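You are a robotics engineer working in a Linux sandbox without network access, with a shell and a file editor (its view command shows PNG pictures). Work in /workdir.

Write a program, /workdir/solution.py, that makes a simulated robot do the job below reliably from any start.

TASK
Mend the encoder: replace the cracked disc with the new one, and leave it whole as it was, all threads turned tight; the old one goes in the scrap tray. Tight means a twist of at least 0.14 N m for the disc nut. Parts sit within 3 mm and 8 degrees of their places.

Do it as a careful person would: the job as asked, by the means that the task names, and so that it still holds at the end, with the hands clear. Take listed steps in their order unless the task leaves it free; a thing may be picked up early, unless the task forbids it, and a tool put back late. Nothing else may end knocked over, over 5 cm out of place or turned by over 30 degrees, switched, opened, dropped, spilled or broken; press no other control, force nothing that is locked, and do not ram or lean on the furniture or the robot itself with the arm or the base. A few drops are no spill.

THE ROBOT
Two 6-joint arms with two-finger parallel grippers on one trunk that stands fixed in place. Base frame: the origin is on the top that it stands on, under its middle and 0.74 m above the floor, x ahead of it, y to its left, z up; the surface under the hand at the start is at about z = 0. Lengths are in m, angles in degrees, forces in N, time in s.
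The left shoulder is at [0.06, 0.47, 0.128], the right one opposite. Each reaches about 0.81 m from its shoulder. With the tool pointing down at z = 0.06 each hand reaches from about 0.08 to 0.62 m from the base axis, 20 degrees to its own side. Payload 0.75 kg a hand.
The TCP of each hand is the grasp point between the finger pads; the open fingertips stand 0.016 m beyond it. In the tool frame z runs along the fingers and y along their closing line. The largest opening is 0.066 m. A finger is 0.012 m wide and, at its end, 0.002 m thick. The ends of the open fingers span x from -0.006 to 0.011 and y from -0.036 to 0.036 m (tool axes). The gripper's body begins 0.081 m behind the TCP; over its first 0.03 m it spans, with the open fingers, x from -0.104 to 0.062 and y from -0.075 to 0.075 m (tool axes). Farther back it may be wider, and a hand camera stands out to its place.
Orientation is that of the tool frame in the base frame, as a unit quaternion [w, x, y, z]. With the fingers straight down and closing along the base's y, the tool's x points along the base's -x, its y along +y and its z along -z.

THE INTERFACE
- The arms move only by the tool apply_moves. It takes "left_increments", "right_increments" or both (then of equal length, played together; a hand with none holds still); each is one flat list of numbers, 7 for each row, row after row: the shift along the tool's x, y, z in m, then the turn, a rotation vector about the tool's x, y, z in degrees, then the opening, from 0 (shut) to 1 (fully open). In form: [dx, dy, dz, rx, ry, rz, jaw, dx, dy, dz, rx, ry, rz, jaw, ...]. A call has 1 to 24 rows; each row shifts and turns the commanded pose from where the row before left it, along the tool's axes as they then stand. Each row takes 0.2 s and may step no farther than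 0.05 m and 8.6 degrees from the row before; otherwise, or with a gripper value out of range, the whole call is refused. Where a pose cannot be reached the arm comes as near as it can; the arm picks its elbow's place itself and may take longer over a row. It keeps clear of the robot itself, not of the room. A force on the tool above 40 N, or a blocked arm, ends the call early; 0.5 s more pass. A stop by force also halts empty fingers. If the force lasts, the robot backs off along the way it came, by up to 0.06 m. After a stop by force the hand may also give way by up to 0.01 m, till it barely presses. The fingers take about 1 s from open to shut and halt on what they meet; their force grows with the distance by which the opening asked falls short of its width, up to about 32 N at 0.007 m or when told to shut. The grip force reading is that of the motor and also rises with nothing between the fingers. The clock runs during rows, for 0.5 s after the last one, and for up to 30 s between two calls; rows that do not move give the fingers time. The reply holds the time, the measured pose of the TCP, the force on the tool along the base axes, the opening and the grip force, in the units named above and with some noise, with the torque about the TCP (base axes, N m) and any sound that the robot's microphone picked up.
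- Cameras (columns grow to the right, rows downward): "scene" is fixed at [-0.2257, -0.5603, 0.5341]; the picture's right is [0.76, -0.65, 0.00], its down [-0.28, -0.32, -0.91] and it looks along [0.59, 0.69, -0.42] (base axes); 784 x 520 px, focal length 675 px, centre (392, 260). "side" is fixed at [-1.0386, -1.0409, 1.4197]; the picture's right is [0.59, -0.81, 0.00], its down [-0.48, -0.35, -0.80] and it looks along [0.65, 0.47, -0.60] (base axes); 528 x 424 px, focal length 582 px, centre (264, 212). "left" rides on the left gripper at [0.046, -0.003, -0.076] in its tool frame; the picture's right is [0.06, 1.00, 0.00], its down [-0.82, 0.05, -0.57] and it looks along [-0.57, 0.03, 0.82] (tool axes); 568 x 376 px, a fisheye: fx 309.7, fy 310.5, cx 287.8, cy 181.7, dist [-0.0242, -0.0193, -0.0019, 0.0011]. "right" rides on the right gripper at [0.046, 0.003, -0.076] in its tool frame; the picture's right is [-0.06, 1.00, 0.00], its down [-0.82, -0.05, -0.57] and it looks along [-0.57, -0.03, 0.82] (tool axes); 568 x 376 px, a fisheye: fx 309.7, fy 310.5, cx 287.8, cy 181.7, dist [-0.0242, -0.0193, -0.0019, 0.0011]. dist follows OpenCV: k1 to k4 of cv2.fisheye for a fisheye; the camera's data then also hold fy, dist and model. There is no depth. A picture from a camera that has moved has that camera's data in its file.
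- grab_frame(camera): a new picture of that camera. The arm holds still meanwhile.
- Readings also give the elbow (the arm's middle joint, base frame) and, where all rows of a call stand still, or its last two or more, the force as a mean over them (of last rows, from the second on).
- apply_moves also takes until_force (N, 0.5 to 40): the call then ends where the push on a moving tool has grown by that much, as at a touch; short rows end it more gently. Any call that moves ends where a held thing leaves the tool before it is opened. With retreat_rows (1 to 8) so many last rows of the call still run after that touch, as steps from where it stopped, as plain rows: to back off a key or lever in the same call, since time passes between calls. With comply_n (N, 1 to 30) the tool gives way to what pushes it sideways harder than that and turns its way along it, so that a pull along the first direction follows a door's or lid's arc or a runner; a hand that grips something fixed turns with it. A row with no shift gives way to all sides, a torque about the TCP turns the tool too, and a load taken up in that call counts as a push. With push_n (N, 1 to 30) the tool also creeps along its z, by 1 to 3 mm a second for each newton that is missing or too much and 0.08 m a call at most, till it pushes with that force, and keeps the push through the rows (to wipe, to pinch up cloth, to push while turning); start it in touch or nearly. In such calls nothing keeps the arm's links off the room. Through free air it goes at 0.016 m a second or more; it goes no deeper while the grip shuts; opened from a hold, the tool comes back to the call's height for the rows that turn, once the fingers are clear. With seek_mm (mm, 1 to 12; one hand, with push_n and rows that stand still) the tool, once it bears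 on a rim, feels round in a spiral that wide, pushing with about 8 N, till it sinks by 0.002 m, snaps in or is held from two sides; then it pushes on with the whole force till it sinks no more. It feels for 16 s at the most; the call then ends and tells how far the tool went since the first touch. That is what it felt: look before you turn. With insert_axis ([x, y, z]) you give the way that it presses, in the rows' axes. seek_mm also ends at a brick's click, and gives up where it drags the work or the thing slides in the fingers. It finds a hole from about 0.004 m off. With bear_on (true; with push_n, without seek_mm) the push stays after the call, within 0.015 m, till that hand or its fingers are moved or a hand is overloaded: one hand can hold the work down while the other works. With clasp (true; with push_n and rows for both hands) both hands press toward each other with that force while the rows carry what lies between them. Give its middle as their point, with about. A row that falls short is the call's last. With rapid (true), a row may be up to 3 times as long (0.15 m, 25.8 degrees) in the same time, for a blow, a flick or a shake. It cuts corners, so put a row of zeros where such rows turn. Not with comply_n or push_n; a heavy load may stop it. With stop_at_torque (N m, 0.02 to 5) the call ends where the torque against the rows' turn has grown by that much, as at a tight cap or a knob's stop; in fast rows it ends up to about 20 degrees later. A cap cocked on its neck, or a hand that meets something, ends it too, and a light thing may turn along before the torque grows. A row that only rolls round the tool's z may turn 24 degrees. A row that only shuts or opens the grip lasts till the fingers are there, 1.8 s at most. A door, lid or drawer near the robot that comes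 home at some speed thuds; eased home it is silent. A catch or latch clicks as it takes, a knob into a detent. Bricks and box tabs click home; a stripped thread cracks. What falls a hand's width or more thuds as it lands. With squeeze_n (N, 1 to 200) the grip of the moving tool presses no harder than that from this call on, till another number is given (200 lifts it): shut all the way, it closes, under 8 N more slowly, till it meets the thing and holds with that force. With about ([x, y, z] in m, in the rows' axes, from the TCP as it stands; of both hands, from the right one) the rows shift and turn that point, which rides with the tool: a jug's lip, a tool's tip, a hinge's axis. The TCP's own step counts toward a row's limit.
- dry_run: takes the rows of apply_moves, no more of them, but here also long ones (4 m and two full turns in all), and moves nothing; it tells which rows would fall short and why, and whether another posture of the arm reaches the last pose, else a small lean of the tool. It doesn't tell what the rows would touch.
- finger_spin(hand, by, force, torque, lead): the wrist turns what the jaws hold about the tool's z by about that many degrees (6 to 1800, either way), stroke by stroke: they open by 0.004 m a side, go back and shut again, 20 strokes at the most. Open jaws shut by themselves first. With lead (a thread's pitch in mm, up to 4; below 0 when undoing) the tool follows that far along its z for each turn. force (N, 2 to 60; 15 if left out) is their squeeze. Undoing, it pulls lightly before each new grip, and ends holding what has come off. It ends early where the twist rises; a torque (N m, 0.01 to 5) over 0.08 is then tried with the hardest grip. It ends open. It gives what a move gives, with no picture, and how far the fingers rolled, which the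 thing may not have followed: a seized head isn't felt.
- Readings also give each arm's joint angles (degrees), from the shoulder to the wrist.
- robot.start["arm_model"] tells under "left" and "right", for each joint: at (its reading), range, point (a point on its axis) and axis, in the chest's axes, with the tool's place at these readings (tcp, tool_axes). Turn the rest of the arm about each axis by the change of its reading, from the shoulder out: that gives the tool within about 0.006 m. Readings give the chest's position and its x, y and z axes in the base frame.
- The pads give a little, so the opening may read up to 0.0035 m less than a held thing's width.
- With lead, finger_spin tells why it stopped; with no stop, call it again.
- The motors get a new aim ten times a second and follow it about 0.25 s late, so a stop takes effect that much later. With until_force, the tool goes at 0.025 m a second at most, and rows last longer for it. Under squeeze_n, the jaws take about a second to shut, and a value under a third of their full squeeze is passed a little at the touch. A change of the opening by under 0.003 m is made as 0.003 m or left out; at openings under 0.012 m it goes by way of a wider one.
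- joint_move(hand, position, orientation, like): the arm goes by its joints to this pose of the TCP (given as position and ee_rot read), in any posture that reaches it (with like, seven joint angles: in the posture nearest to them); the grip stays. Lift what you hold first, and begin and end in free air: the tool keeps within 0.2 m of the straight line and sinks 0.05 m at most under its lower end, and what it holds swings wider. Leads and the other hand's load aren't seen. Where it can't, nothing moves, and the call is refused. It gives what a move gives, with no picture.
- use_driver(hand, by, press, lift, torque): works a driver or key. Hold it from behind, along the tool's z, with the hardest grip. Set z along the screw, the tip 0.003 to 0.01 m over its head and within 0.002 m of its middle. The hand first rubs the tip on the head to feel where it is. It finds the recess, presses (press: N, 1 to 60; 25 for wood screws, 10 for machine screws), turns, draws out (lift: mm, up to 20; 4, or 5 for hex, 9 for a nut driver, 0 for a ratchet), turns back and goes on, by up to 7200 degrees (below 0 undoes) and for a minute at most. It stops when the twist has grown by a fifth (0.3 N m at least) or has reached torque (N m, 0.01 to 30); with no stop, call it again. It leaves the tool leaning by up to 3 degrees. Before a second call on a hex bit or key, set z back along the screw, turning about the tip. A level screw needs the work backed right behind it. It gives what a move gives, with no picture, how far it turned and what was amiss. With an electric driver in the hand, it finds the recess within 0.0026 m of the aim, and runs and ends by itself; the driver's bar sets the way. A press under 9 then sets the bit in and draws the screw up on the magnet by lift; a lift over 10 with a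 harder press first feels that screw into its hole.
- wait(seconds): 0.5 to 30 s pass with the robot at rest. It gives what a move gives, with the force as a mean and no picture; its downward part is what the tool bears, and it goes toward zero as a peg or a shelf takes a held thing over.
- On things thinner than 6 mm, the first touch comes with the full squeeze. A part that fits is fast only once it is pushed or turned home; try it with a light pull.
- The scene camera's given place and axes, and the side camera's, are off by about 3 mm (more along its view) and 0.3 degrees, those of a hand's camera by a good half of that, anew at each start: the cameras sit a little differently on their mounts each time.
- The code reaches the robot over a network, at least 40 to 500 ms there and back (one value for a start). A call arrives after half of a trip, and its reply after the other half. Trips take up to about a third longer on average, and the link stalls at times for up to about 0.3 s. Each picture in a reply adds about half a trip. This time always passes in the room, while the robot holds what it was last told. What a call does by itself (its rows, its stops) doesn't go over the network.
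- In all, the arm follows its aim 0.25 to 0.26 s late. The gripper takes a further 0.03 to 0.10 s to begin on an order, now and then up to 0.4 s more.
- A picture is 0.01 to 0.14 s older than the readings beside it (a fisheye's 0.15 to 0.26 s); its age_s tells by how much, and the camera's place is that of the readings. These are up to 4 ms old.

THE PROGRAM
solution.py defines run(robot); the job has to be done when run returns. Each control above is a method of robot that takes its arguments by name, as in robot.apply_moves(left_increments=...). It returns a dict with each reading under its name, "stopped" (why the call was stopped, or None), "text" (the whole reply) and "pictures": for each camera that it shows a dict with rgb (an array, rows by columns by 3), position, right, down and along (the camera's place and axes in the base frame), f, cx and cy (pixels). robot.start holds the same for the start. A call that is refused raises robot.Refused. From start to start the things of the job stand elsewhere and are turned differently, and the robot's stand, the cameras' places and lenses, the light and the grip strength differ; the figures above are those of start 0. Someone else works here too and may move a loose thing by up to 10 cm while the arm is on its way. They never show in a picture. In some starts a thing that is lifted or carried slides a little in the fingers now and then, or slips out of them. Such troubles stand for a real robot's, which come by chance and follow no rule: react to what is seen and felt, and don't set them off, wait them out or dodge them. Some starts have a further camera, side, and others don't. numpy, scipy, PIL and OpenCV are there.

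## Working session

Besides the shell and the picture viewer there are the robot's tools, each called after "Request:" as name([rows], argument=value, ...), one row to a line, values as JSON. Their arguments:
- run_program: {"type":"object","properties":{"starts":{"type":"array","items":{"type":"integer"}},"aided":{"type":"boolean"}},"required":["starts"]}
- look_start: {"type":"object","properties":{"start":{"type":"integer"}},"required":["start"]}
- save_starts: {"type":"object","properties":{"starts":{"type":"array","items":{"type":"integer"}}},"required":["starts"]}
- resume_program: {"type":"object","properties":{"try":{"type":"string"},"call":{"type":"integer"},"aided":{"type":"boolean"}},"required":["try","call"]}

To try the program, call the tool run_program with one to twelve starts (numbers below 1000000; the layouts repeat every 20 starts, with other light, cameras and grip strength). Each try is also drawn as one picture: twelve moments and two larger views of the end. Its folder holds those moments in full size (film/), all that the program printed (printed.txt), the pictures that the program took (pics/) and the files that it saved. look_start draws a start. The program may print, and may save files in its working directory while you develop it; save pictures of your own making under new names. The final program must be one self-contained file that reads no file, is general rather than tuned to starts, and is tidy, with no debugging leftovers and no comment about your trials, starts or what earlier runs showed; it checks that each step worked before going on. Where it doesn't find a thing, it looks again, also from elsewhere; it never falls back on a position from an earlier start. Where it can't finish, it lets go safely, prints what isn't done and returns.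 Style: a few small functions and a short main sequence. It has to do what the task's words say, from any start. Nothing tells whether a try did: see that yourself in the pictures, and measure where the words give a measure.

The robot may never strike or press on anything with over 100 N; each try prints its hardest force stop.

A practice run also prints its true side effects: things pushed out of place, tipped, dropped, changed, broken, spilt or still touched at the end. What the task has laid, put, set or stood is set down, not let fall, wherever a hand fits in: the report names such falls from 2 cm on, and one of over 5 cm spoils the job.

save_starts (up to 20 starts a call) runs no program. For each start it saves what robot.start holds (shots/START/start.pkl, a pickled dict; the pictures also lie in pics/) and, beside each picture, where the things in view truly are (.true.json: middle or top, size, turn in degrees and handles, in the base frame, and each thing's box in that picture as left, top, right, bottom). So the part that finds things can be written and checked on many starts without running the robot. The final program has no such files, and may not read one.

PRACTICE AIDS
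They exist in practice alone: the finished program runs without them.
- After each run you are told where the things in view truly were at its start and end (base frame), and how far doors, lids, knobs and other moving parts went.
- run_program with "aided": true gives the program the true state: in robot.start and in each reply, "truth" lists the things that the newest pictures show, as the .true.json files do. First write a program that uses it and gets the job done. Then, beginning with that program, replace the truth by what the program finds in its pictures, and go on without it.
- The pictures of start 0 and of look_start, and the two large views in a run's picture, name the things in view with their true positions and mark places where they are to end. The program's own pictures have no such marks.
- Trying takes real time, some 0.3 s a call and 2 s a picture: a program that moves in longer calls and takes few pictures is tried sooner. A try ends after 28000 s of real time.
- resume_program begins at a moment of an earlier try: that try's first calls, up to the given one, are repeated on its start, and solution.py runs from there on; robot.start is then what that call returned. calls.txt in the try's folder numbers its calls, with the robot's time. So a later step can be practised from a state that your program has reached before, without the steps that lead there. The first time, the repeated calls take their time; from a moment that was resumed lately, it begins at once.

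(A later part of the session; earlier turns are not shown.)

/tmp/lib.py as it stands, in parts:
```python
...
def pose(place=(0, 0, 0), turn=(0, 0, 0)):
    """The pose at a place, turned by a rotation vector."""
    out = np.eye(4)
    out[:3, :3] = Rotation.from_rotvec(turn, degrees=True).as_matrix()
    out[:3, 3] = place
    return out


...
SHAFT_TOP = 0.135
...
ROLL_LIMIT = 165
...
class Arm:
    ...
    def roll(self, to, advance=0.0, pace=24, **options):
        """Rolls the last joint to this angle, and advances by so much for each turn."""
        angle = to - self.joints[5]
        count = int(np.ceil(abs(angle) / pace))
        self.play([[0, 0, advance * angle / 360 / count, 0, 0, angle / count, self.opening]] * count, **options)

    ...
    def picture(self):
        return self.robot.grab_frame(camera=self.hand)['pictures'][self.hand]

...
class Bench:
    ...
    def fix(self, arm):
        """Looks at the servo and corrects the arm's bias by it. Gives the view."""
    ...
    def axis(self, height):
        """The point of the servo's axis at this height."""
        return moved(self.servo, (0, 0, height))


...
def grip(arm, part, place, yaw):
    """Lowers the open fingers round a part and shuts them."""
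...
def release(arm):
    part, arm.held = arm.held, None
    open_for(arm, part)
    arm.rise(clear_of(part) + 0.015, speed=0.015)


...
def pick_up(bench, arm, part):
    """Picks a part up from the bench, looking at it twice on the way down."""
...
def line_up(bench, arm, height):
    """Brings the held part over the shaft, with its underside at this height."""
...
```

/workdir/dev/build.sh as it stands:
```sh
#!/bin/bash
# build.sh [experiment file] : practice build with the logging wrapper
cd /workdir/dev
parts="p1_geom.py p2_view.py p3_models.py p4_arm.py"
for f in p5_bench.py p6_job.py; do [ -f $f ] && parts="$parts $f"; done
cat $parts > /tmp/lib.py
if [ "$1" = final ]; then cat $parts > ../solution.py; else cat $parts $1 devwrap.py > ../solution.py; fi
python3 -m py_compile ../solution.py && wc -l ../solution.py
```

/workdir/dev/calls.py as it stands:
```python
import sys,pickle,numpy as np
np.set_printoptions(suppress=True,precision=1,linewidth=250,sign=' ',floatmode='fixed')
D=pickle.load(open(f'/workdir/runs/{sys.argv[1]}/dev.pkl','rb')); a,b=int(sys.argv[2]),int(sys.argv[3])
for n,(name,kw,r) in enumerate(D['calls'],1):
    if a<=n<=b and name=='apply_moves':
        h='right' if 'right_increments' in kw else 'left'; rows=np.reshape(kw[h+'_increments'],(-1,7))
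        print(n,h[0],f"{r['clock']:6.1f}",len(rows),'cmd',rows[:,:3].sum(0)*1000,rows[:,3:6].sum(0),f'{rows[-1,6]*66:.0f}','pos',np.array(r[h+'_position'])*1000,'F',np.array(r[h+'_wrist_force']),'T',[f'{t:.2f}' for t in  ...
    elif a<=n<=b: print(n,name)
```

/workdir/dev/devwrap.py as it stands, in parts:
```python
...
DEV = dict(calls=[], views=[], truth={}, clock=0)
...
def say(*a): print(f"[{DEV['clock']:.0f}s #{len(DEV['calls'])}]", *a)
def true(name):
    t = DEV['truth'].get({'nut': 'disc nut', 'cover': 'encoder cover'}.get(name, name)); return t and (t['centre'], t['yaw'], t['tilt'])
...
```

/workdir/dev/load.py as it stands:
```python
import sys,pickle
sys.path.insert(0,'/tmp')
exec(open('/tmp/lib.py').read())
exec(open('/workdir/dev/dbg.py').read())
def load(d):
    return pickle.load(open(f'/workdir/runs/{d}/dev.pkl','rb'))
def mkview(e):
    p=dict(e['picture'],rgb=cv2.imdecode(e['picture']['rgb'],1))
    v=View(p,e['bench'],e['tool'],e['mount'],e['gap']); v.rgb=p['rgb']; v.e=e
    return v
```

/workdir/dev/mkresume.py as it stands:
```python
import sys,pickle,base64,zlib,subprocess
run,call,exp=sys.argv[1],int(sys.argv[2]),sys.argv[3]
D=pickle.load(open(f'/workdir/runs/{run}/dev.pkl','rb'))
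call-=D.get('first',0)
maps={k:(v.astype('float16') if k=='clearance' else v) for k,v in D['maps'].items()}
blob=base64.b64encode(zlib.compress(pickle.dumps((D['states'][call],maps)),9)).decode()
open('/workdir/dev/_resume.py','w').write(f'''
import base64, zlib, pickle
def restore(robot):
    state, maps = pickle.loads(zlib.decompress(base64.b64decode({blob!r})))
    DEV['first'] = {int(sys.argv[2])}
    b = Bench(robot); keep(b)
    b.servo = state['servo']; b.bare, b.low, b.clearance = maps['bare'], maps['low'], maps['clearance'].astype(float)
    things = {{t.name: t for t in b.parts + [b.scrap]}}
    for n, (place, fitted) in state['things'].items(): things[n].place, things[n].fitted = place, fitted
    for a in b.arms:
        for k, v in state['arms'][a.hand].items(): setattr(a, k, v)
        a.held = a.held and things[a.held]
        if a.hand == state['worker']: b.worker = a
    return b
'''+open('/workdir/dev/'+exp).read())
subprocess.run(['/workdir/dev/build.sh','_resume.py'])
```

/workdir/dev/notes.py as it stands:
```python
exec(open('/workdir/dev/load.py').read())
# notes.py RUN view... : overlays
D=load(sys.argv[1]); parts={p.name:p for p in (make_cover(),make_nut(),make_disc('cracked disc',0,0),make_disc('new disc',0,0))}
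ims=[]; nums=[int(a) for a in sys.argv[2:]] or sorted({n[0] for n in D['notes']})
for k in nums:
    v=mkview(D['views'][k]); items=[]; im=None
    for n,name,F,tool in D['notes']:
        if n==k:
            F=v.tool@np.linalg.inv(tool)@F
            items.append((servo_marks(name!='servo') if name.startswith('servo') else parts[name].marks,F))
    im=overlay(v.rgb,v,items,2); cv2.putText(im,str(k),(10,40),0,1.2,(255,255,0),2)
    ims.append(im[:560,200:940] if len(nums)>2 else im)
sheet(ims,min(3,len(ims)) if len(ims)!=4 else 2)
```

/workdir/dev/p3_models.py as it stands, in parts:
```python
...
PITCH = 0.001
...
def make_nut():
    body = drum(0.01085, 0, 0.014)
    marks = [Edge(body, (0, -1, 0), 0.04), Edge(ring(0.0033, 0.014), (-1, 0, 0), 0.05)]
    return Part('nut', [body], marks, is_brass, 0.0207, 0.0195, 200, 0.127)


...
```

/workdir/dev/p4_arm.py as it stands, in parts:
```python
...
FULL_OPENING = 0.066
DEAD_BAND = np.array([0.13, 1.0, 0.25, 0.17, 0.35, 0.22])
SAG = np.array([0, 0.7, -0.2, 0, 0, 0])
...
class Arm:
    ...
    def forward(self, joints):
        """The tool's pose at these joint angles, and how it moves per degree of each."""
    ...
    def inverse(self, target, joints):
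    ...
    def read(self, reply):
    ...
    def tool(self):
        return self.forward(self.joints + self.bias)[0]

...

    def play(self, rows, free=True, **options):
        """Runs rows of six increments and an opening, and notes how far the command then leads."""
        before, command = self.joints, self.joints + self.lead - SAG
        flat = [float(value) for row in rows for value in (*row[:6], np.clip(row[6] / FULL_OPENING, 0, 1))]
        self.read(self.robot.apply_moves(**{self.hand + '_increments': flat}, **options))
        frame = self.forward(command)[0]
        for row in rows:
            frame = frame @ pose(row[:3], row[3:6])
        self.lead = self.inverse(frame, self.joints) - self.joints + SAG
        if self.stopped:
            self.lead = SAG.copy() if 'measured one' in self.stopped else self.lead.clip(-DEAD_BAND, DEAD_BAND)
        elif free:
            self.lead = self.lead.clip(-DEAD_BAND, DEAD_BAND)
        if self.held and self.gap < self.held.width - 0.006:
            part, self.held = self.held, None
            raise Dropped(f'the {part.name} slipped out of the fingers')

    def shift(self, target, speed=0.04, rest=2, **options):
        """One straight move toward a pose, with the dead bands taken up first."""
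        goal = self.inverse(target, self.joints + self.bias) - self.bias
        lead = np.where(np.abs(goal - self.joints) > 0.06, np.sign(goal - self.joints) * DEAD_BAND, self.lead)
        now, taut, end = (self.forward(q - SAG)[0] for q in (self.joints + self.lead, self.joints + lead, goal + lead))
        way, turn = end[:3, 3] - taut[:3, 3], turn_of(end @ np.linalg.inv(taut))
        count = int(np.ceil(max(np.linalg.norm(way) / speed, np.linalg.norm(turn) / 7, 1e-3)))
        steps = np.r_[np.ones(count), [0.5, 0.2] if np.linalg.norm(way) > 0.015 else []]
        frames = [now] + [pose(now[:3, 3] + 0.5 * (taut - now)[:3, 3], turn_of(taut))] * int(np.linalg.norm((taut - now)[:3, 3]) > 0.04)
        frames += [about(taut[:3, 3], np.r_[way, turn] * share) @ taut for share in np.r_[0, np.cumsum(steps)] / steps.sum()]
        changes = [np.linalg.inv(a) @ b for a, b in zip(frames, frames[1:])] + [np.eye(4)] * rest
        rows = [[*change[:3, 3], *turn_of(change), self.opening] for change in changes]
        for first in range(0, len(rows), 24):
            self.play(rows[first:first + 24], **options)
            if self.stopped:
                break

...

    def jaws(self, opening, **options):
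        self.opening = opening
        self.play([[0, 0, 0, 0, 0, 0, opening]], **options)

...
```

View /tmp/a.png

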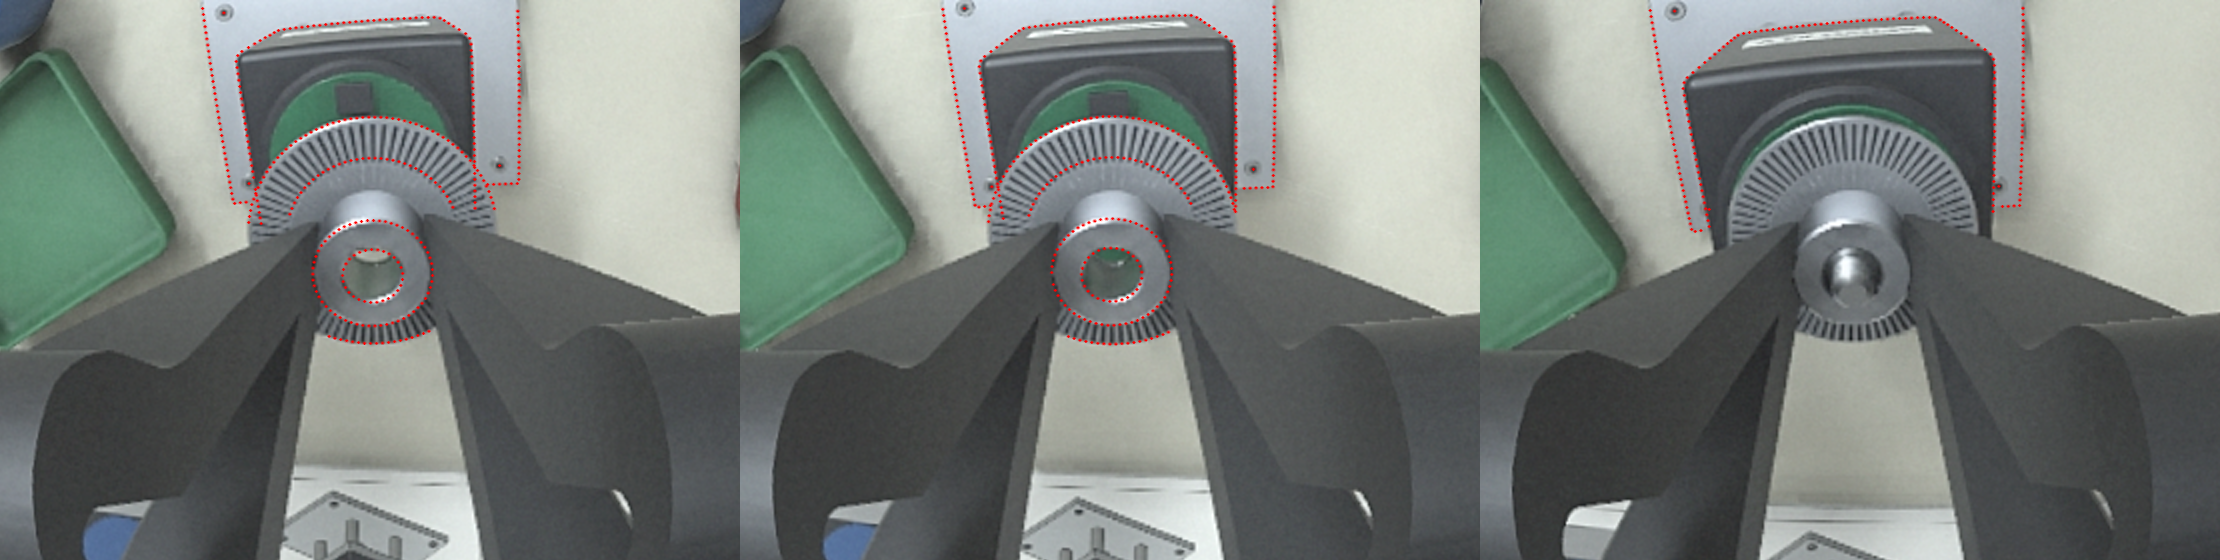

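```bash
cd /workdir; python3 - <<'E'
p='dev/p4_arm.py'; s=open(p).read()
old=s[s.index("        before, command = self.joints"):s.index("        if self.held and self.gap <")]
new='''        before, lead = self.joints, self.lead
        flat = [float(value) for row in rows for value in (*row[:6], np.clip(row[6] / FULL_OPENING, 0, 1))]
        self.read(self.robot.apply_moves(**{self.hand + '_increments': flat}, **options))
        frame = self.forward(before + lead - SAG)[0]
        for row in rows:
            frame = frame @ pose(row[:3], row[3:6])
        self.lead = self.inverse(frame, self.joints) - self.joints + SAG
        if 'measured one' in (self.stopped or ''):
            self.lead = SAG.copy()
        elif 'push_n' in options:
            self.lead = self.taken_up(self.joints - before, lead)
        elif free or self.stopped:
            self.lead = self.lead.clip(-DEAD_BAND, DEAD_BAND)
'''
s=s.replace(old,new)
s=s.replace("""        lead = np.where(np.abs(goal - self.joints) > 0.06, np.sign(goal - self.joints) * DEAD_BAND, self.lead)
""","""        lead = self.taken_up(goal - self.joints, self.lead)
""")
s=s.replace("""    def play(self, rows""","""    @staticmethod
    def taken_up(motion, lead):
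        return np.where(np.abs(motion) > 0.06, np.sign(motion) * DEAD_BAND, lead)

    def play(self, rows""")
s=s.replace("""    def jaws(self, opening, **options):""","""    def hold(self, rows, **options):
        self.play([[0, 0, 0, 0, 0, 0, self.opening]] * rows, **options)

    def jaws(self, opening, **options):""")
s=s.replace("""        self.opening = opening
        self.play([[0, 0, 0, 0, 0, 0, opening]], **options)""","""        self.opening = opening
        self.hold(1, **options)""")
open(p,'w').write(s)
E
cat > dev/e12.py <<'E'
def run(robot):
    b = restore(robot); arm = b.worker; nut=b.nut
    def rep(tag): say(tag, ((arm.tool@arm.in_hand)[:3,3]-b.axis(0))*1000, 'F',arm.force, 'T %.2f'%arm.twist, 'gap %.1f'%(arm.gap*1000), 'q6 %.1f'%arm.joints[5], arm.stopped)
    for k in range(2): arm.hold(6, push_n=4); rep('push')
    for k in range(2): arm.hold(2); rep('rest')
    release(arm); b.new.fitted=True
    pick_up(b, arm, nut)
    line_up(b, arm, SHAFT_TOP + 0.005)
    for k in range(3): arm.hold(6, push_n=3); rep('push')
    b.fix(arm); say(true('nut'))
E
python3 dev/mkresume.py 015_start0 146 e12.py; tail -2 runs/015_start0/calls.txt
```

```text
1036 ../solution.py
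145 242.2 s apply_moves
146 242.3 s grab_frame
```

Request:
resume_program(try="015_start0", call=146, aided=true)

```text
start 0: the program ran to its end; ended at 304 s after 46 calls; force stops 0; side effects: en nut is still touched; picture: runs/016_start0/film.png
truly, at the start (base frame, m): new disc middle [0.305, -0.232, 0.011], turned -68.0 degrees; encoder cover middle [0.275, -0.07, 0.123], turned -90.0 degrees; scrap top [0.285, 0.16, 0.004], turned -90.0 degrees; spares tray middle [0.305, -0.232, 0.01], turned -68.0 degrees; scrap tray middle [0.285, 0.16, 0.01], turned -90.0 degrees; leaflet middle [0.575, -0.102, 0.133], turned -97.0 degrees
truly, at the end (base frame, m): new disc middle [0.275, -0.07, 0.12], turned -69.0 degrees; disc nut middle [0.275, -0.07, 0.139], turned 104.0 degrees; encoder cover middle [0.202, -0.22, 0.023], turned -90.0 degrees; cracked disc middle [0.396, 0.0, 0.007], turned -57.0 degrees; scrap top [0.285, 0.16, 0.004], turned -90.0 degrees; spares tray middle [0.305, -0.232, 0.01], turned -68.0 degrees; scrap tray middle [0.285, 0.16, 0.01], turned -90.0 degrees; leaflet middle [0.575, -0.102, 0.133], turned -97.0 degrees
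[244s #1] push [  1.03   0.36 113.36] F [-1.2  2.9  9.5] T -0.06 gap 16.4 q6 63.5 None
[246s #2] push [  1.03   0.36 113.36] F [-0.7  1.3  9.3] T -0.01 gap 16.4 q6 63.5 None
[247s #3] rest [  1.03   0.36 113.36] F [-0.1  2.7  9.7] T -0.03 gap 16.4 q6 63.5 None
[248s #4] rest [  1.03   0.36 113.36] F [-1.1  2.6  8.8] T -0.02 gap 16.4 q6 63.5 None
[258s #11]    sight 0 nut [210.  86.] [0.88] 0.88
[258s #11]    measure 0 nut [0.68 1.  ] [208.92  85.18  -2.58] [-0.01 -0.28  0.  ]
[265s #17]    measure 1 nut [0.82 1.  ] [209.23  85.42  -4.02] [-0.01 -0.76 -0.  ]
[270s #20] grip nut gap 20.3 [ 2.33 -0.26 18.64]
[280s #26]    servo 2 [0.99 1.   1.  ] [280.83 -63.56 130.03] [ 0.   -0.07  0.78]
[280s #26]    measure 2 nut [0.74 0.45] [280.94 -63.18 148.11] [-0.17 -3.46  0.17]
[280s #26] line up [-0.15 -0.24  8.11] [-0.17 -3.46  0.17] in hand [ 2.27 -0.23 17.5 ] [-0.04 -3.37 -0.01] ([0.273, -0.07, 0.156], 104.0, 0)
[283s #29]    servo 3 [0.98 1.   1.  ] [281.39 -63.01 129.83] [ 0.09 -0.02  0.77]
[283s #29]    measure 3 nut [0.86 0.48] [281.91 -62.82 139.05] [-0.25 -2.   -0.22]
[283s #29] line up [ 0.83  0.13 -0.95] [-0.25 -2.   -0.22] in hand [ 1.77 -0.23 17.76] [-0.09 -5.45 -0.02] ([0.274, -0.07, 0.147], 104.0, 3)
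[287s #33]    servo 4 [0.91 0.83 1.  ] [281.39 -62.97 129.88] [0.02 0.26 0.89]
[287s #33]    measure 4 nut [0.93 0.22] [281.23 -62.77 140.81] [-0.36 -2.72 -0.12]
[287s #33] line up [0.14 0.17 0.81] [-0.36 -2.72 -0.12] in hand [ 1.85 -0.2  17.04] [-0.06 -7.85 -0.03] ([0.274, -0.07, 0.148], 104.0, 5)
[294s #39]    servo 5 [1.   0.89 1.  ] [281.03 -63.43 129.83] [-0.03 -0.15  0.72]
[294s #39]    measure 5 nut [0.93 0.09] [281.49 -61.88 141.4 ] [ 0.18 -1.82 -0.23]
[294s #39] line up [0.4  1.06 1.4 ] [ 0.18 -1.82 -0.23] in hand [ 1.89 -0.17 16.58] [-0.1  -9.7  -0.03] ([0.275, -0.069, 0.148], 104.0, 8)
[300s #43] push [ -0.1    0.07 132.21] F [ 4.   3.9 12.8] T 0.03 gap 20.7 q6 58.1 None
[302s #44] push [ -0.1    0.07 132.21] F [ 4.2  2.8 11.1] T 0.01 gap 20.3 q6 58.1 None
[304s #45] push [ -0.1    0.07 132.21] F [ 3.8  3.  10.5] T -0.05 gap 20.3 q6 58.1 None
[304s #46]    servo 6 [1.   0.97 1.  ] [280.81 -62.88 130.13] [ 0.21 -0.05  0.83]
[304s #46] ([0.275, -0.07, 0.139], 104.0, 0)
```

```bash
cd /workdir; grep '^\[' runs/016_start0/printed.txt; python3 dev/calls.py 016_start0 1 60; python3 dev/notes.py 016_start0
```

```text
[244s #1] push [  1.03   0.36 113.36] F [-1.2  2.9  9.5] T -0.06 gap 16.4 q6 63.5 None
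[246s #2] push [  1.03   0.36 113.36] F [-0.7  1.3  9.3] T -0.01 gap 16.4 q6 63.5 None
[247s #3] rest [  1.03   0.36 113.36] F [-0.1  2.7  9.7] T -0.03 gap 16.4 q6 63.5 None
[248s #4] rest [  1.03   0.36 113.36] F [-1.1  2.6  8.8] T -0.02 gap 16.4 q6 63.5 None
[258s #11]    sight 0 nut [210.  86.] [0.88] 0.88
[258s #11]    measure 0 nut [0.68 1.  ] [208.92  85.18  -2.58] [-0.01 -0.28  0.  ]
[265s #17]    measure 1 nut [0.82 1.  ] [209.23  85.42  -4.02] [-0.01 -0.76 -0.  ]
[270s #20] grip nut gap 20.3 [ 2.33 -0.26 18.64]
[280s #26]    servo 2 [0.99 1.   1.  ] [280.83 -63.56 130.03] [ 0.   -0.07  0.78]
[280s #26]    measure 2 nut [0.74 0.45] [280.94 -63.18 148.11] [-0.17 -3.46  0.17]
[280s #26] line up [-0.15 -0.24  8.11] [-0.17 -3.46  0.17] in hand [ 2.27 -0.23 17.5 ] [-0.04 -3.37 -0.01] ([0.273, -0.07, 0.156], 104.0, 0)
[283s #29]    servo 3 [0.98 1.   1.  ] [281.39 -63.01 129.83] [ 0.09 -0.02  0.77]
[283s #29]    measure 3 nut [0.86 0.48] [281.91 -62.82 139.05] [-0.25 -2.   -0.22]
[283s #29] line up [ 0.83  0.13 -0.95] [-0.25 -2.   -0.22] in hand [ 1.77 -0.23 17.76] [-0.09 -5.45 -0.02] ([0.274, -0.07, 0.147], 104.0, 3)
[287s #33]    servo 4 [0.91 0.83 1.  ] [281.39 -62.97 129.88] [0.02 0.26 0.89]
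[287s #33]    measure 4 nut [0.93 0.22] [281.23 -62.77 140.81] [-0.36 -2.72 -0.12]
[287s #33] line up [0.14 0.17 0.81] [-0.36 -2.72 -0.12] in hand [ 1.85 -0.2  17.04] [-0.06 -7.85 -0.03] ([0.274, -0.07, 0.148], 104.0, 5)
[294s #39]    servo 5 [1.   0.89 1.  ] [281.03 -63.43 129.83] [-0.03 -0.15  0.72]
[294s #39]    measure 5 nut [0.93 0.09] [281.49 -61.88 141.4 ] [ 0.18 -1.82 -0.23]
[294s #39] line up [0.4  1.06 1.4 ] [ 0.18 -1.82 -0.23] in hand [ 1.89 -0.17 16.58] [-0.1  -9.7  -0.03] ([0.275, -0.069, 0.148], 104.0, 8)
[300s #43] push [ -0.1    0.07 132.21] F [ 4.   3.9 12.8] T 0.03 gap 20.7 q6 58.1 None
[302s #44] push [ -0.1    0.07 132.21] F [ 4.2  2.8 11.1] T 0.01 gap 20.3 q6 58.1 None
[304s #45] push [ -0.1    0.07 132.21] F [ 3.8  3.  10.5] T -0.05 gap 20.3 q6 58.1 None
[304s #46]    servo 6 [1.   0.97 1.  ] [280.81 -62.88 130.13] [ 0.21 -0.05  0.83]
[304s #46] ([0.275, -0.07, 0.139], 104.0, 0)
1 r  244.1 6 cmd [ 0.0  0.0  0.0] [ 0.0  0.0  0.0] 0 pos [281.0 -65.9 133.6] F [-1.2  2.9  9.5] T 0.04 gap 16.4 q6 63.6 {'push_n': 4} 
2 r  245.9 6 cmd [ 0.0  0.0  0.0] [ 0.0  0.0  0.0] 0 pos [281.0 -65.9 133.6] F [-0.7  1.3  9.3] T -0.02 gap 16.4 q6 63.6 {'push_n': 4} 
3 r  246.8 2 cmd [ 0.0  0.0  0.0] [ 0.0  0.0  0.0] 0 pos [281.0 -65.9 133.6] F [-0.1  2.7  9.7] T 0.00 gap 16.4 q6 63.6 {} 
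4 r  247.8 2 cmd [ 0.0  0.0  0.0] [ 0.0  0.0  0.0] 0 pos [281.0 -65.9 133.6] F [-1.1  2.6  8.8] T -0.01 gap 16.4 q6 63.6 {} 
5 r  248.8 1 cmd [ 0.0  0.0  0.0] [ 0.0  0.0  0.0] 33 pos [283.0 -66.3 133.0] F [ 1.8  2.7  2.8] T -0.02 gap 33.5 q6 63.6 {} 
6 r  251.0 8 cmd [ -4.2   0.5 -33.5] [-0.0 -0.1  0.3] 33 pos [282.6 -68.1 154.1] F [-0.9 -2.8 -4.1] T 0.02 gap 33.5 q6 63.2 {} 
7 r  251.8 1 cmd [ 0.0  0.0  0.0] [ 0.0  0.0  0.0] 37 pos [282.5 -68.4 154.6] F [-2.4 -2.1 -3.3] T 0.01 gap 36.7 q6 63.2 {} 
8 r  253.3 5 cmd [ -4.5  -1.1 -44.7] [ 0.1  0.0  0.5] 37 pos [283.5 -67.2 193.8] F [-0.4 -0.8 -3.7] T 0.01 gap 36.7 q6 63.0 {} 
9 r  255.5 8 cmd [  77.9  159.1   15.0] [-14.5  -1.0   1.1] 37 pos [ 208.3   88.9  199.7] F [ -2.4 -13.6  -5.2] T 0.04 gap 36.7 q6 76.3 {} 
10 r  257.7 8 cmd [ 15.0 -19.1 103.0] [12.4  3.5 -1.2] 37 pos [ 205.0   88.4   94.6] F [ -1.9 -10.2  -0.2] T 0.01 gap 36.7 q6 76.1 {} 
11 grab_frame
12 r  259.9 7 cmd [ 0.6 -6.6 64.9] [ 3.4  0.5 -0.4] 37 pos [ 206.4   82.9   29.9] F [-2.8 -9.8  0.0] T 0.00 gap 36.7 q6 76.1 {} 
13 r  261.3 4 cmd [ -1.4   4.8 -22.6] [-2.5 -0.3  0.1] 37 pos [ 206.7   85.0   33.2] F [ 1.3  3.9 -1.2] T 0.01 gap 36.7 q6 76.1 {} 
14 r  262.7 4 cmd [ 1.0 -0.1 -6.0] [-0.3 -0.4 -0.3] 37 pos [ 206.5   84.7   36.2] F [  3.4  17.8   0.0] T -0.07 gap 36.7 q6 75.9 {} 
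15 r  264.1 4 cmd [-1.0 -2.5 -3.0] [ 0.3  0.4  0.4] 37 pos [ 205.8   82.0   37.6] F [ 0.4 -0.9 -3.9] T -0.02 gap 36.7 q6 75.7 {} 
16 r  265.4 4 cmd [-0.4  2.9 -1.7] [-1.0 -0.2  0.4] 37 pos [ 206.4   85.6   39.9] F [ 1.9  8.6 -1.2] T 0.00 gap 36.7 q6 76.1 {} 
17 grab_frame
18 r  267.6 7 cmd [ 3.3 -3.8 43.3] [ 2.0  0.2 -0.9] 37 pos [ 206.9   86.5   24.2] F [ 0.0  2.3  2.8] T -0.01 gap 36.7 q6 75.7 {} 
19 r  268.9 4 cmd [ 1.2 -1.5  7.7] [ 0.7  0.2  0.4] 37 pos [ 207.0   85.3   15.6] F [-0.2  0.2  7.1] T 0.02 gap 36.7 q6 76.1 {} 
20 r  270.1 1 cmd [ 0.0  0.0  0.0] [ 0.0  0.0  0.0] 0 pos [ 207.2   83.8   15.6] F [ 1.1  5.0  9.8] T 0.04 gap 20.3 q6 76.0 {'squeeze_n': 200} 
21 r  272.1 7 cmd [ -4.1   1.5 -50.7] [-1.5 -0.4  0.5] 0 pos [ 206.6   80.5   35.5] F [ 1.0 -0.1 -3.7] T -0.01 gap 20.3 q6 75.9 {} 
22 r  274.3 8 cmd [ -14.2   10.9 -163.2] [-14.5  -3.6   1.2] 0 pos [ 205.9   78.8  201.6] F [-0.4  0.0 -4.6] T 0.02 gap 20.3 q6 76.1 {} 
23 r  276.4 8 cmd [ -75.3 -146.1  -10.1] [14.0  3.1 -1.1] 0 pos [281.5 -65.8 208.0] F [  4.4  10.2   2.8] T 0.02 gap 20.3 q6 61.8 {} 
24 r  278.4 7 cmd [  2.2   3.3  50.0] [ 1.9 -0.0 -0.4] 0 pos [282.8 -66.7 173.4] F [ 1.3  2.0  3.0] T 0.00 gap 20.3 q6 62.2 {} 
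25 r  279.8 4 cmd [ 2.8  1.7  6.5] [ 1.0  0.9 -0.0] 0 pos [280.5 -66.4 164.4] F [-3.2 -7.4 -2.2] T -0.02 gap 20.3 q6 62.3 {} 
26 grab_frame
27 r  281.3 4 cmd [-2.0 -0.7  9.0] [-0.0  3.5 -0.0] 0 pos [281.1 -67.4 156.0] F [-5.6 -7.2 -3.1] T -0.02 gap 20.3 q6 61.0 {} 
28 r  282.7 4 cmd [-0.4  0.9  0.5] [ 0.0  0.0 -0.2] 0 pos [282.1 -66.4 154.7] F [-3.9 -7.1 -2.5] T -0.01 gap 20.3 q6 61.0 {} 
29 grab_frame
30 r  284.3 4 cmd [-0.3 -0.2  0.3] [-0.0  2.1 -0.1] 0 pos [282.5 -66.3 154.5] F [-3.8 -7.3 -2.6] T 0.01 gap 20.3 q6 59.6 {} 
31 r  285.7 4 cmd [  2.5  -0.0 -13.3] [-1.9 -1.2  0.1] 0 pos [282.1 -64.8 154.7] F [ 4.2  5.5  0.0] T 0.03 gap 20.3 q6 59.6 {} 
32 r  287.1 4 cmd [ 1.0 -4.0 -0.4] [ 0.8  0.1  0.4] 0 pos [282.3 -66.4 155.2] F [ 6.3  9.0  0.1] T 0.00 gap 20.3 q6 60.1 {} 
33 grab_frame
34 r  288.6 4 cmd [-2.4  0.6 14.8] [ 1.4  3.8 -0.2] 0 pos [281.3 -69.6 154.3] F [-5.8 -7.3 -3.5] T -0.02 gap 20.3 q6 58.8 {} 
35 r  290.0 4 cmd [-1.5  4.2  0.4] [-0.5 -0.7 -0.4] 0 pos [283.8 -66.7 153.0] F [-3.5 -8.5 -3.3] T -0.03 gap 20.3 q6 58.6 {} 
36 r  291.4 4 cmd [  3.8  -2.1 -13.3] [-1.5 -0.5  0.3] 0 pos [282.0 -65.4 153.1] F [ 4.1  6.8  1.1] T 0.04 gap 20.3 q6 58.9 {} 
37 r  292.8 4 cmd [-1.5 -3.8 -0.7] [ 0.7  0.0  0.3] 0 pos [283.0 -67.7 153.8] F [ 4.4  6.7  0.0] T 0.00 gap 20.3 q6 59.0 {} 
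38 r  294.1 4 cmd [ 0.1  2.4  0.0] [-0.7 -0.0 -0.4] 0 pos [283.0 -66.3 154.5] F [  5.0  10.4   0.7] T 0.01 gap 20.3 q6 59.0 {} 
39 grab_frame
40 r  295.7 4 cmd [-1.6 -0.0 14.3] [ 1.9  2.9 -0.1] 0 pos [282.9 -68.9 152.2] F [-5.0 -7.2 -2.8] T -0.01 gap 20.3 q6 58.1 {} 
41 r  297.1 4 cmd [-1.2  3.4 -0.6] [-0.8 -0.3  0.4] 0 pos [283.6 -66.8 152.9] F [-4.4 -7.6 -2.1] T -0.02 gap 20.3 q6 58.1 {} 
42 r  298.5 4 cmd [ 2.2 -3.6  2.5] [ 1.0  0.6  0.1] 0 pos [282.9 -67.6 152.8] F [-1.7 -2.2  0.7] T 0.03 gap 20.3 q6 58.1 {} 
43 r  300.2 6 cmd [ 0.0  0.0  0.0] [ 0.0  0.0  0.0] 0 pos [282.8 -67.5 144.9] F [  4.0   3.9  12.8] T -0.02 gap 20.7 q6 58.1 {'push_n': 3} 
44 r  302.0 6 cmd [ 0.0  0.0  0.0] [ 0.0  0.0  0.0] 0 pos [282.8 -67.5 144.9] F [  4.2   2.8  11.1] T 0.00 gap 20.3 q6 58.1 {'push_n': 3} 
45 r  303.8 6 cmd [ 0.0  0.0  0.0] [ 0.0  0.0  0.0] 0 pos [282.8 -67.5 144.9] F [  3.8   3.0  10.5] T 0.06 gap 20.3 q6 58.1 {'push_n': 3} 
46 grab_frame
```

View /tmp/a.png

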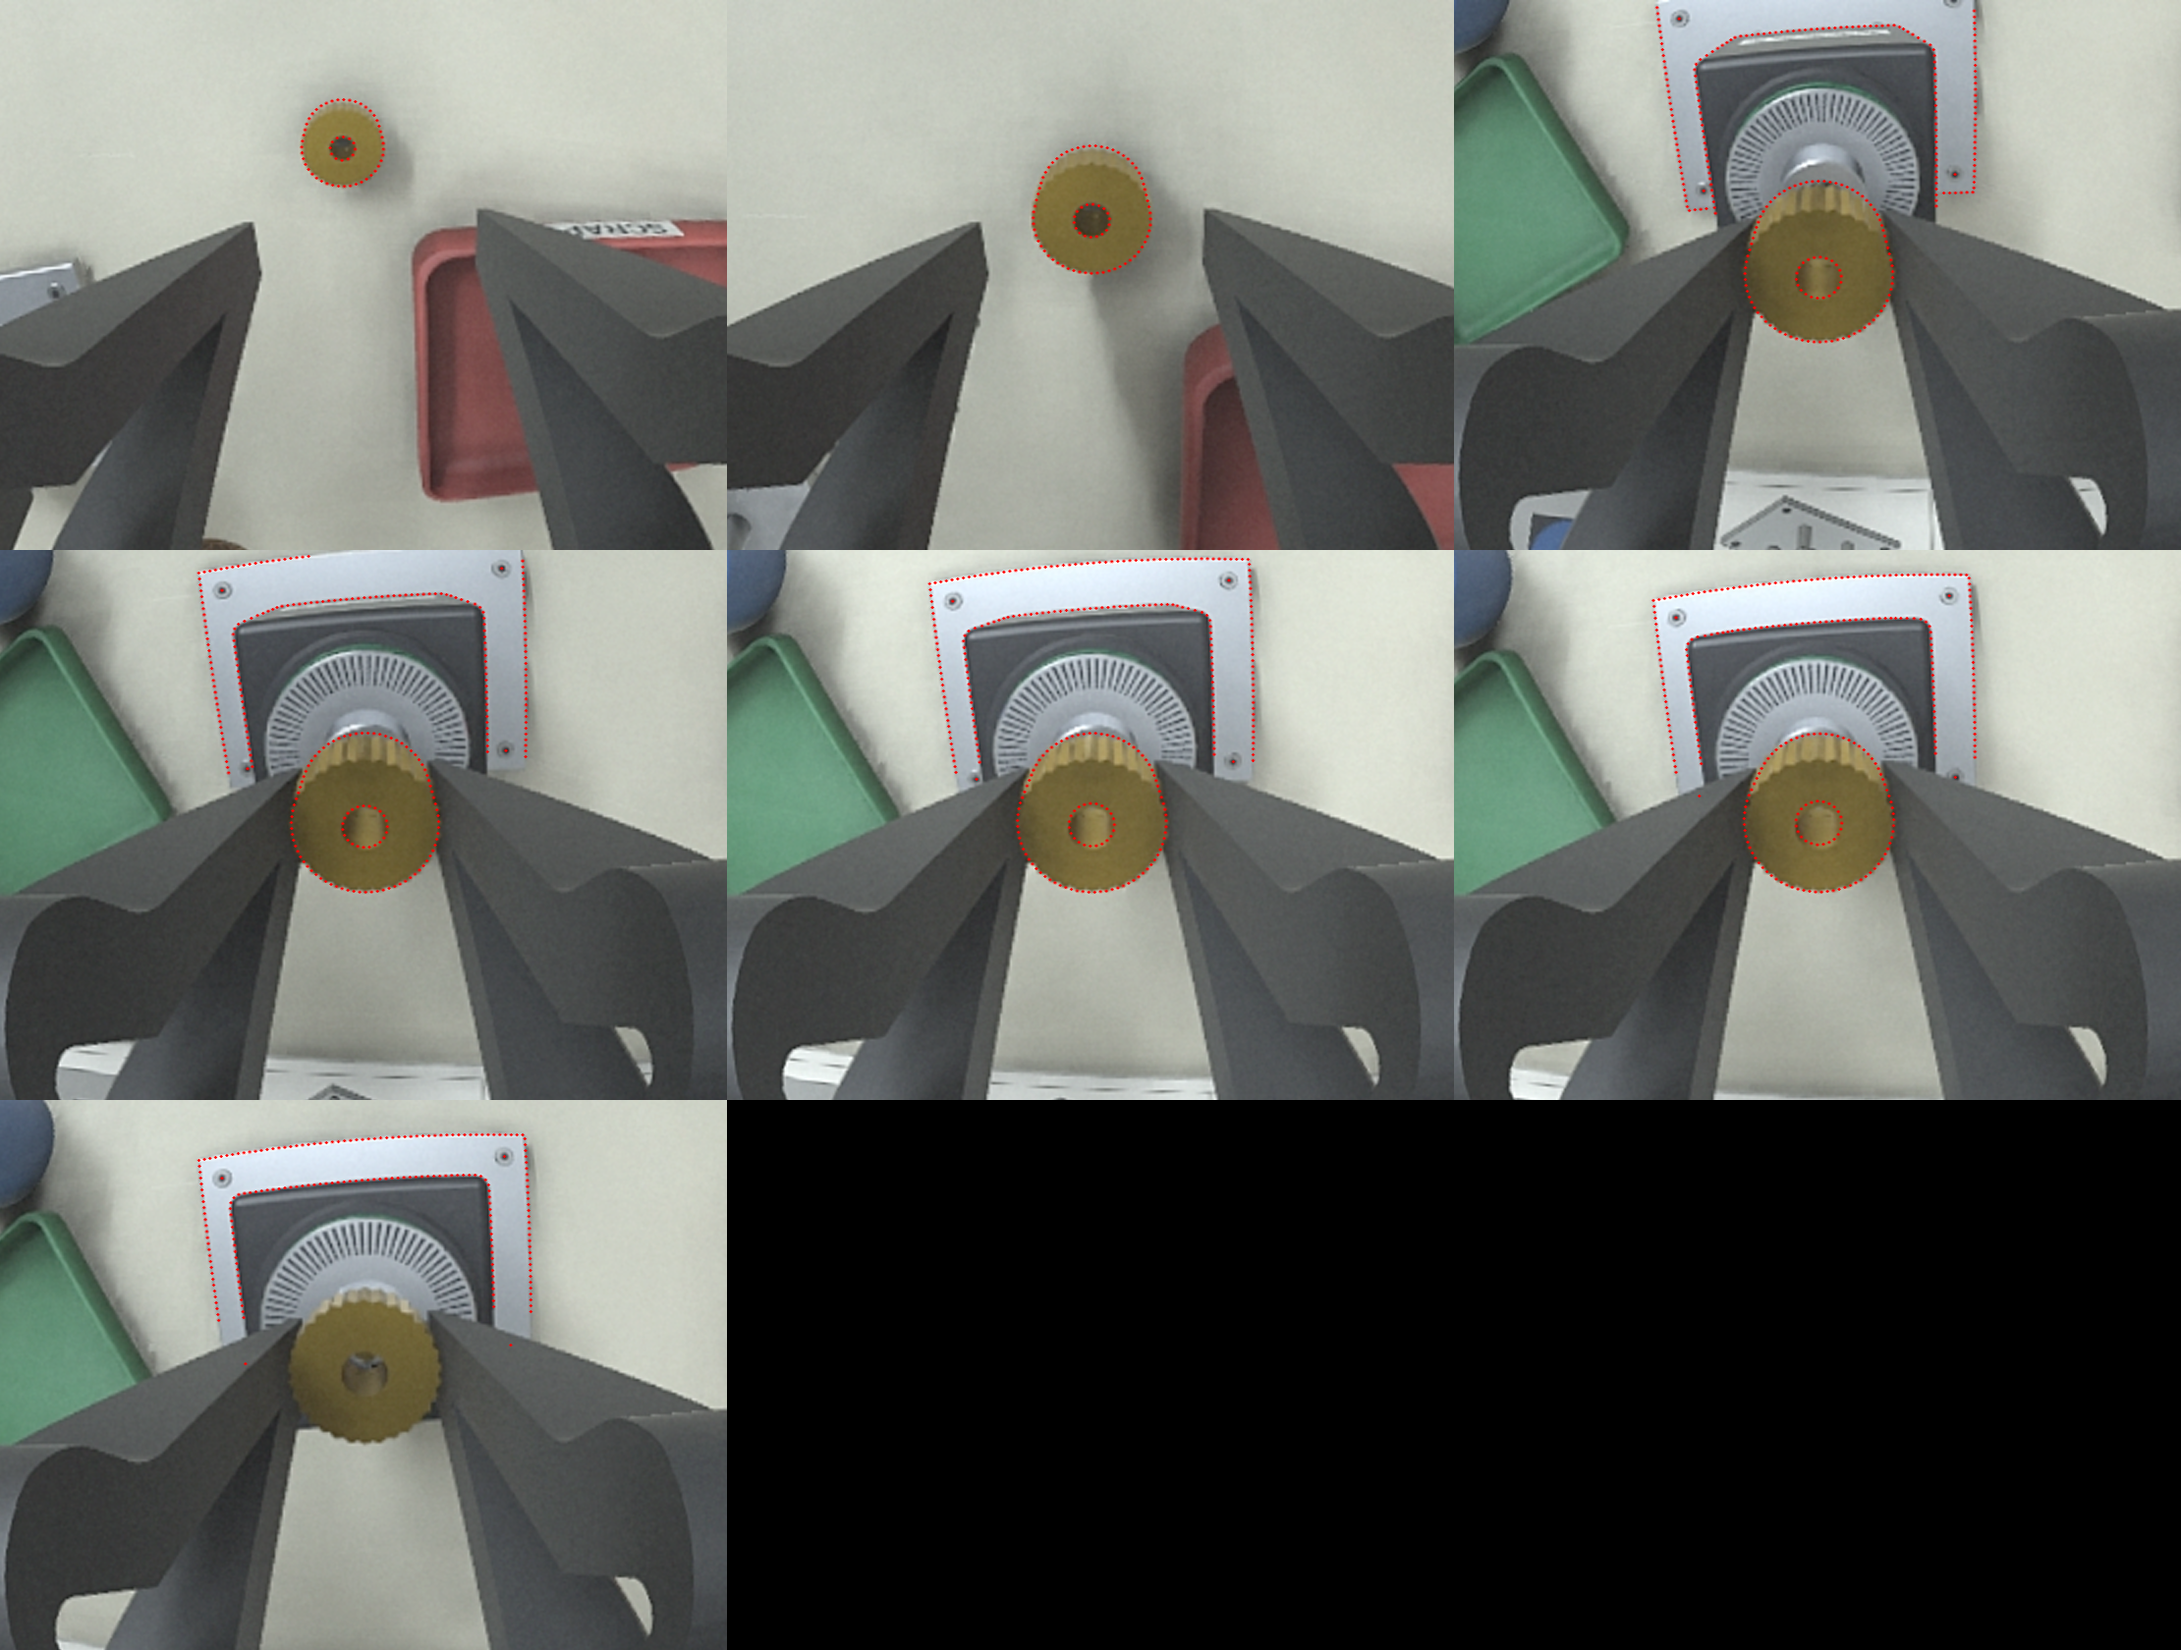

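```bash
cd /workdir; sed -i 's/body = drum(0.01085, 0, 0.014)/body = drum(0.01065, 0, 0.014)/; s/Edge(ring(0.0033, 0.014), (-1, 0, 0), 0.05)\]/Edge(ring(0.0033, 0.014), None, 0.05)]/' dev/p3_models.py
cat > dev/e13.py <<'E'
def run(robot):
    b = restore(robot); arm = b.worker; nut=b.nut
    def rep(tag): say(tag, (arm.place-b.axis(0))*1000, 'F',arm.force, 'T %.2f'%arm.twist, 'gap %.1f'%(arm.gap*1000), 'q6 %.1f'%arm.joints[5], arm.stopped)
    arm.roll(-ROLL_LIMIT, push_n=3); rep('back')
    height=0.132
    for k in range(8):
        start=arm.joints[5]
        arm.roll(ROLL_LIMIT, PITCH, stop_at_torque=0.1); rep('stroke')
        height -= (arm.joints[5]-start)/360*PITCH
        if arm.stopped: say(arm.text); break
        arm.held=None; arm.jaws(nut.width+0.01); arm.roll(-ROLL_LIMIT)
        grip(arm, nut, b.axis(height), arm.yaw)
    arm.hold(3); rep('rest')
    arm.picture(); say(DEV['truth']['disc nut'])
E
python3 dev/mkresume.py 016_start0 192 e13.py; tail -1 runs/016_start0/calls.txt
```

```text
1040 ../solution.py
192 303.9 s grab_frame
```

Request:
resume_program(try="016_start0", call=192, aided=true)

```text
start 0: the program ran to its end; ended at 312 s after 4 calls; force stops 0; side effects: en disc is still touched; en nut is still touched; picture: runs/017_start0/film.png
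truly, at the start (base frame, m): new disc middle [0.305, -0.232, 0.011], turned -68.0 degrees; encoder cover middle [0.275, -0.07, 0.123], turned -90.0 degrees; scrap top [0.285, 0.16, 0.004], turned -90.0 degrees; spares tray middle [0.305, -0.232, 0.01], turned -68.0 degrees; scrap tray middle [0.285, 0.16, 0.01], turned -90.0 degrees; leaflet middle [0.575, -0.102, 0.133], turned -97.0 degrees
truly, at the end (base frame, m): new disc middle [0.275, -0.07, 0.12], turned -138.0 degrees; disc nut middle [0.275, -0.07, 0.139], turned -81.0 degrees; encoder cover middle [0.202, -0.22, 0.023], turned -90.0 degrees; cracked disc middle [0.396, 0.0, 0.007], turned -57.0 degrees; scrap top [0.285, 0.16, 0.004], turned -90.0 degrees; spares tray middle [0.305, -0.232, 0.01], turned -68.0 degrees; scrap tray middle [0.285, 0.16, 0.01], turned -90.0 degrees; leaflet middle [0.575, -0.102, 0.133], turned -97.0 degrees
[306s #1] back [  1.51   0.73 142.49] F [0.3 2.6 8.2] T -0.01 gap 19.5 q6 -164.1 None
[311s #2]   # 2 stopped in row 12 (right hand): the torque grew by the amount asked; the commanded pose is now the measured one
[311s #2] stroke [  0.5    0.02 138.55] F [2.2 2.9 2.8] T 0.03 gap 17.9 q6 92.2 stopped in row 12 (right hand): the torque grew by the amount asked; the commanded pose is now the measured one
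[311s #2] clock: 310.8
left_position: [0.2464, 0.3254, 0.2809]
left_ee_rot: [0.003, 0.031, 0.999, -0.009]
left_wrist_force: [-0.2, 0.3, 0.3]
left_wrist_torque: [0.01, 0.0, -0.02]
left_finger_gap: 0.0659
left_grasp_force: 0.1
left_joint angles: [37.3, -23.0, 0.0, 102.8, 0.6, 99.3, 33.7]
left_elbow: [0.0098, 0.5079, 0.427]
right_position: [0.2784, -0.0679, 0.1353]
right_ee_rot: [-0.053, 0.287, 0.956, -0.034]
right_wrist_force: [2.2, 2.9, 2.8]
right_wrist_torque: [-0.01, -0.16, -0.02]
right_finger_gap: 0.0179
right_grasp_force: 31.9
right_joint angles: [59.3, 24.5, 0.0, 73.7, 5.0, 87.0, 92.3]
right_elbow: [0.151, -0.316, 0.376]
right joints allow a turn about the tool's z of: [80.0, -260.0]
chest position: [-0.0001, -0.0, 0.128]
chest axes: [[1.0, 0.0, 0.0], [0.0, 1.0, 0.0], [0.0, 0.0, 1.0]]
stopped in row 12 (right hand): the torque grew by the amount asked; the commanded pose is now the measured one
[312s #3] rest [  0.51   0.03 138.46] F [1.2 3.1 4. ] T 0.01 gap 17.9 q6 92.2 None
[312s #4] {'name': 'disc nut', 'centre': [0.275, -0.07, 0.139], 'size': [0.022, 0.022, 0.014], 'yaw': -81.0, 'tilt': 0, 'foot_top_z': [0.132, 0.146]}
```

```bash
cd /workdir; cat runs/017_start0/printed.txt
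```

```text
[306s #1] back [  1.51   0.73 142.49] F [0.3 2.6 8.2] T -0.01 gap 19.5 q6 -164.1 None
[311s #2]   # 2 stopped in row 12 (right hand): the torque grew by the amount asked; the commanded pose is now the measured one
[311s #2] stroke [  0.5    0.02 138.55] F [2.2 2.9 2.8] T 0.03 gap 17.9 q6 92.2 stopped in row 12 (right hand): the torque grew by the amount asked; the commanded pose is now the measured one
[311s #2] clock: 310.8
left_position: [0.2464, 0.3254, 0.2809]
left_ee_rot: [0.003, 0.031, 0.999, -0.009]
left_wrist_force: [-0.2, 0.3, 0.3]
left_wrist_torque: [0.01, 0.0, -0.02]
left_finger_gap: 0.0659
left_grasp_force: 0.1
left_joint angles: [37.3, -23.0, 0.0, 102.8, 0.6, 99.3, 33.7]
left_elbow: [0.0098, 0.5079, 0.427]
right_position: [0.2784, -0.0679, 0.1353]
right_ee_rot: [-0.053, 0.287, 0.956, -0.034]
right_wrist_force: [2.2, 2.9, 2.8]
right_wrist_torque: [-0.01, -0.16, -0.02]
right_finger_gap: 0.0179
right_grasp_force: 31.9
right_joint angles: [59.3, 24.5, 0.0, 73.7, 5.0, 87.0, 92.3]
right_elbow: [0.151, -0.316, 0.376]
right joints allow a turn about the tool's z of: [80.0, -260.0]
chest position: [-0.0001, -0.0, 0.128]
chest axes: [[1.0, 0.0, 0.0], [0.0, 1.0, 0.0], [0.0, 0.0, 1.0]]
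stopped in row 12 (right hand): the torque grew by the amount asked; the commanded pose is now the measured one
[312s #3] rest [  0.51   0.03 138.46] F [1.2 3.1 4. ] T 0.01 gap 17.9 q6 92.2 None
[312s #4] {'name': 'disc nut', 'centre': [0.275, -0.07, 0.139], 'size': [0.022, 0.022, 0.014], 'yaw': -81.0, 'tilt': 0, 'foot_top_z': [0.132, 0.146]}
```

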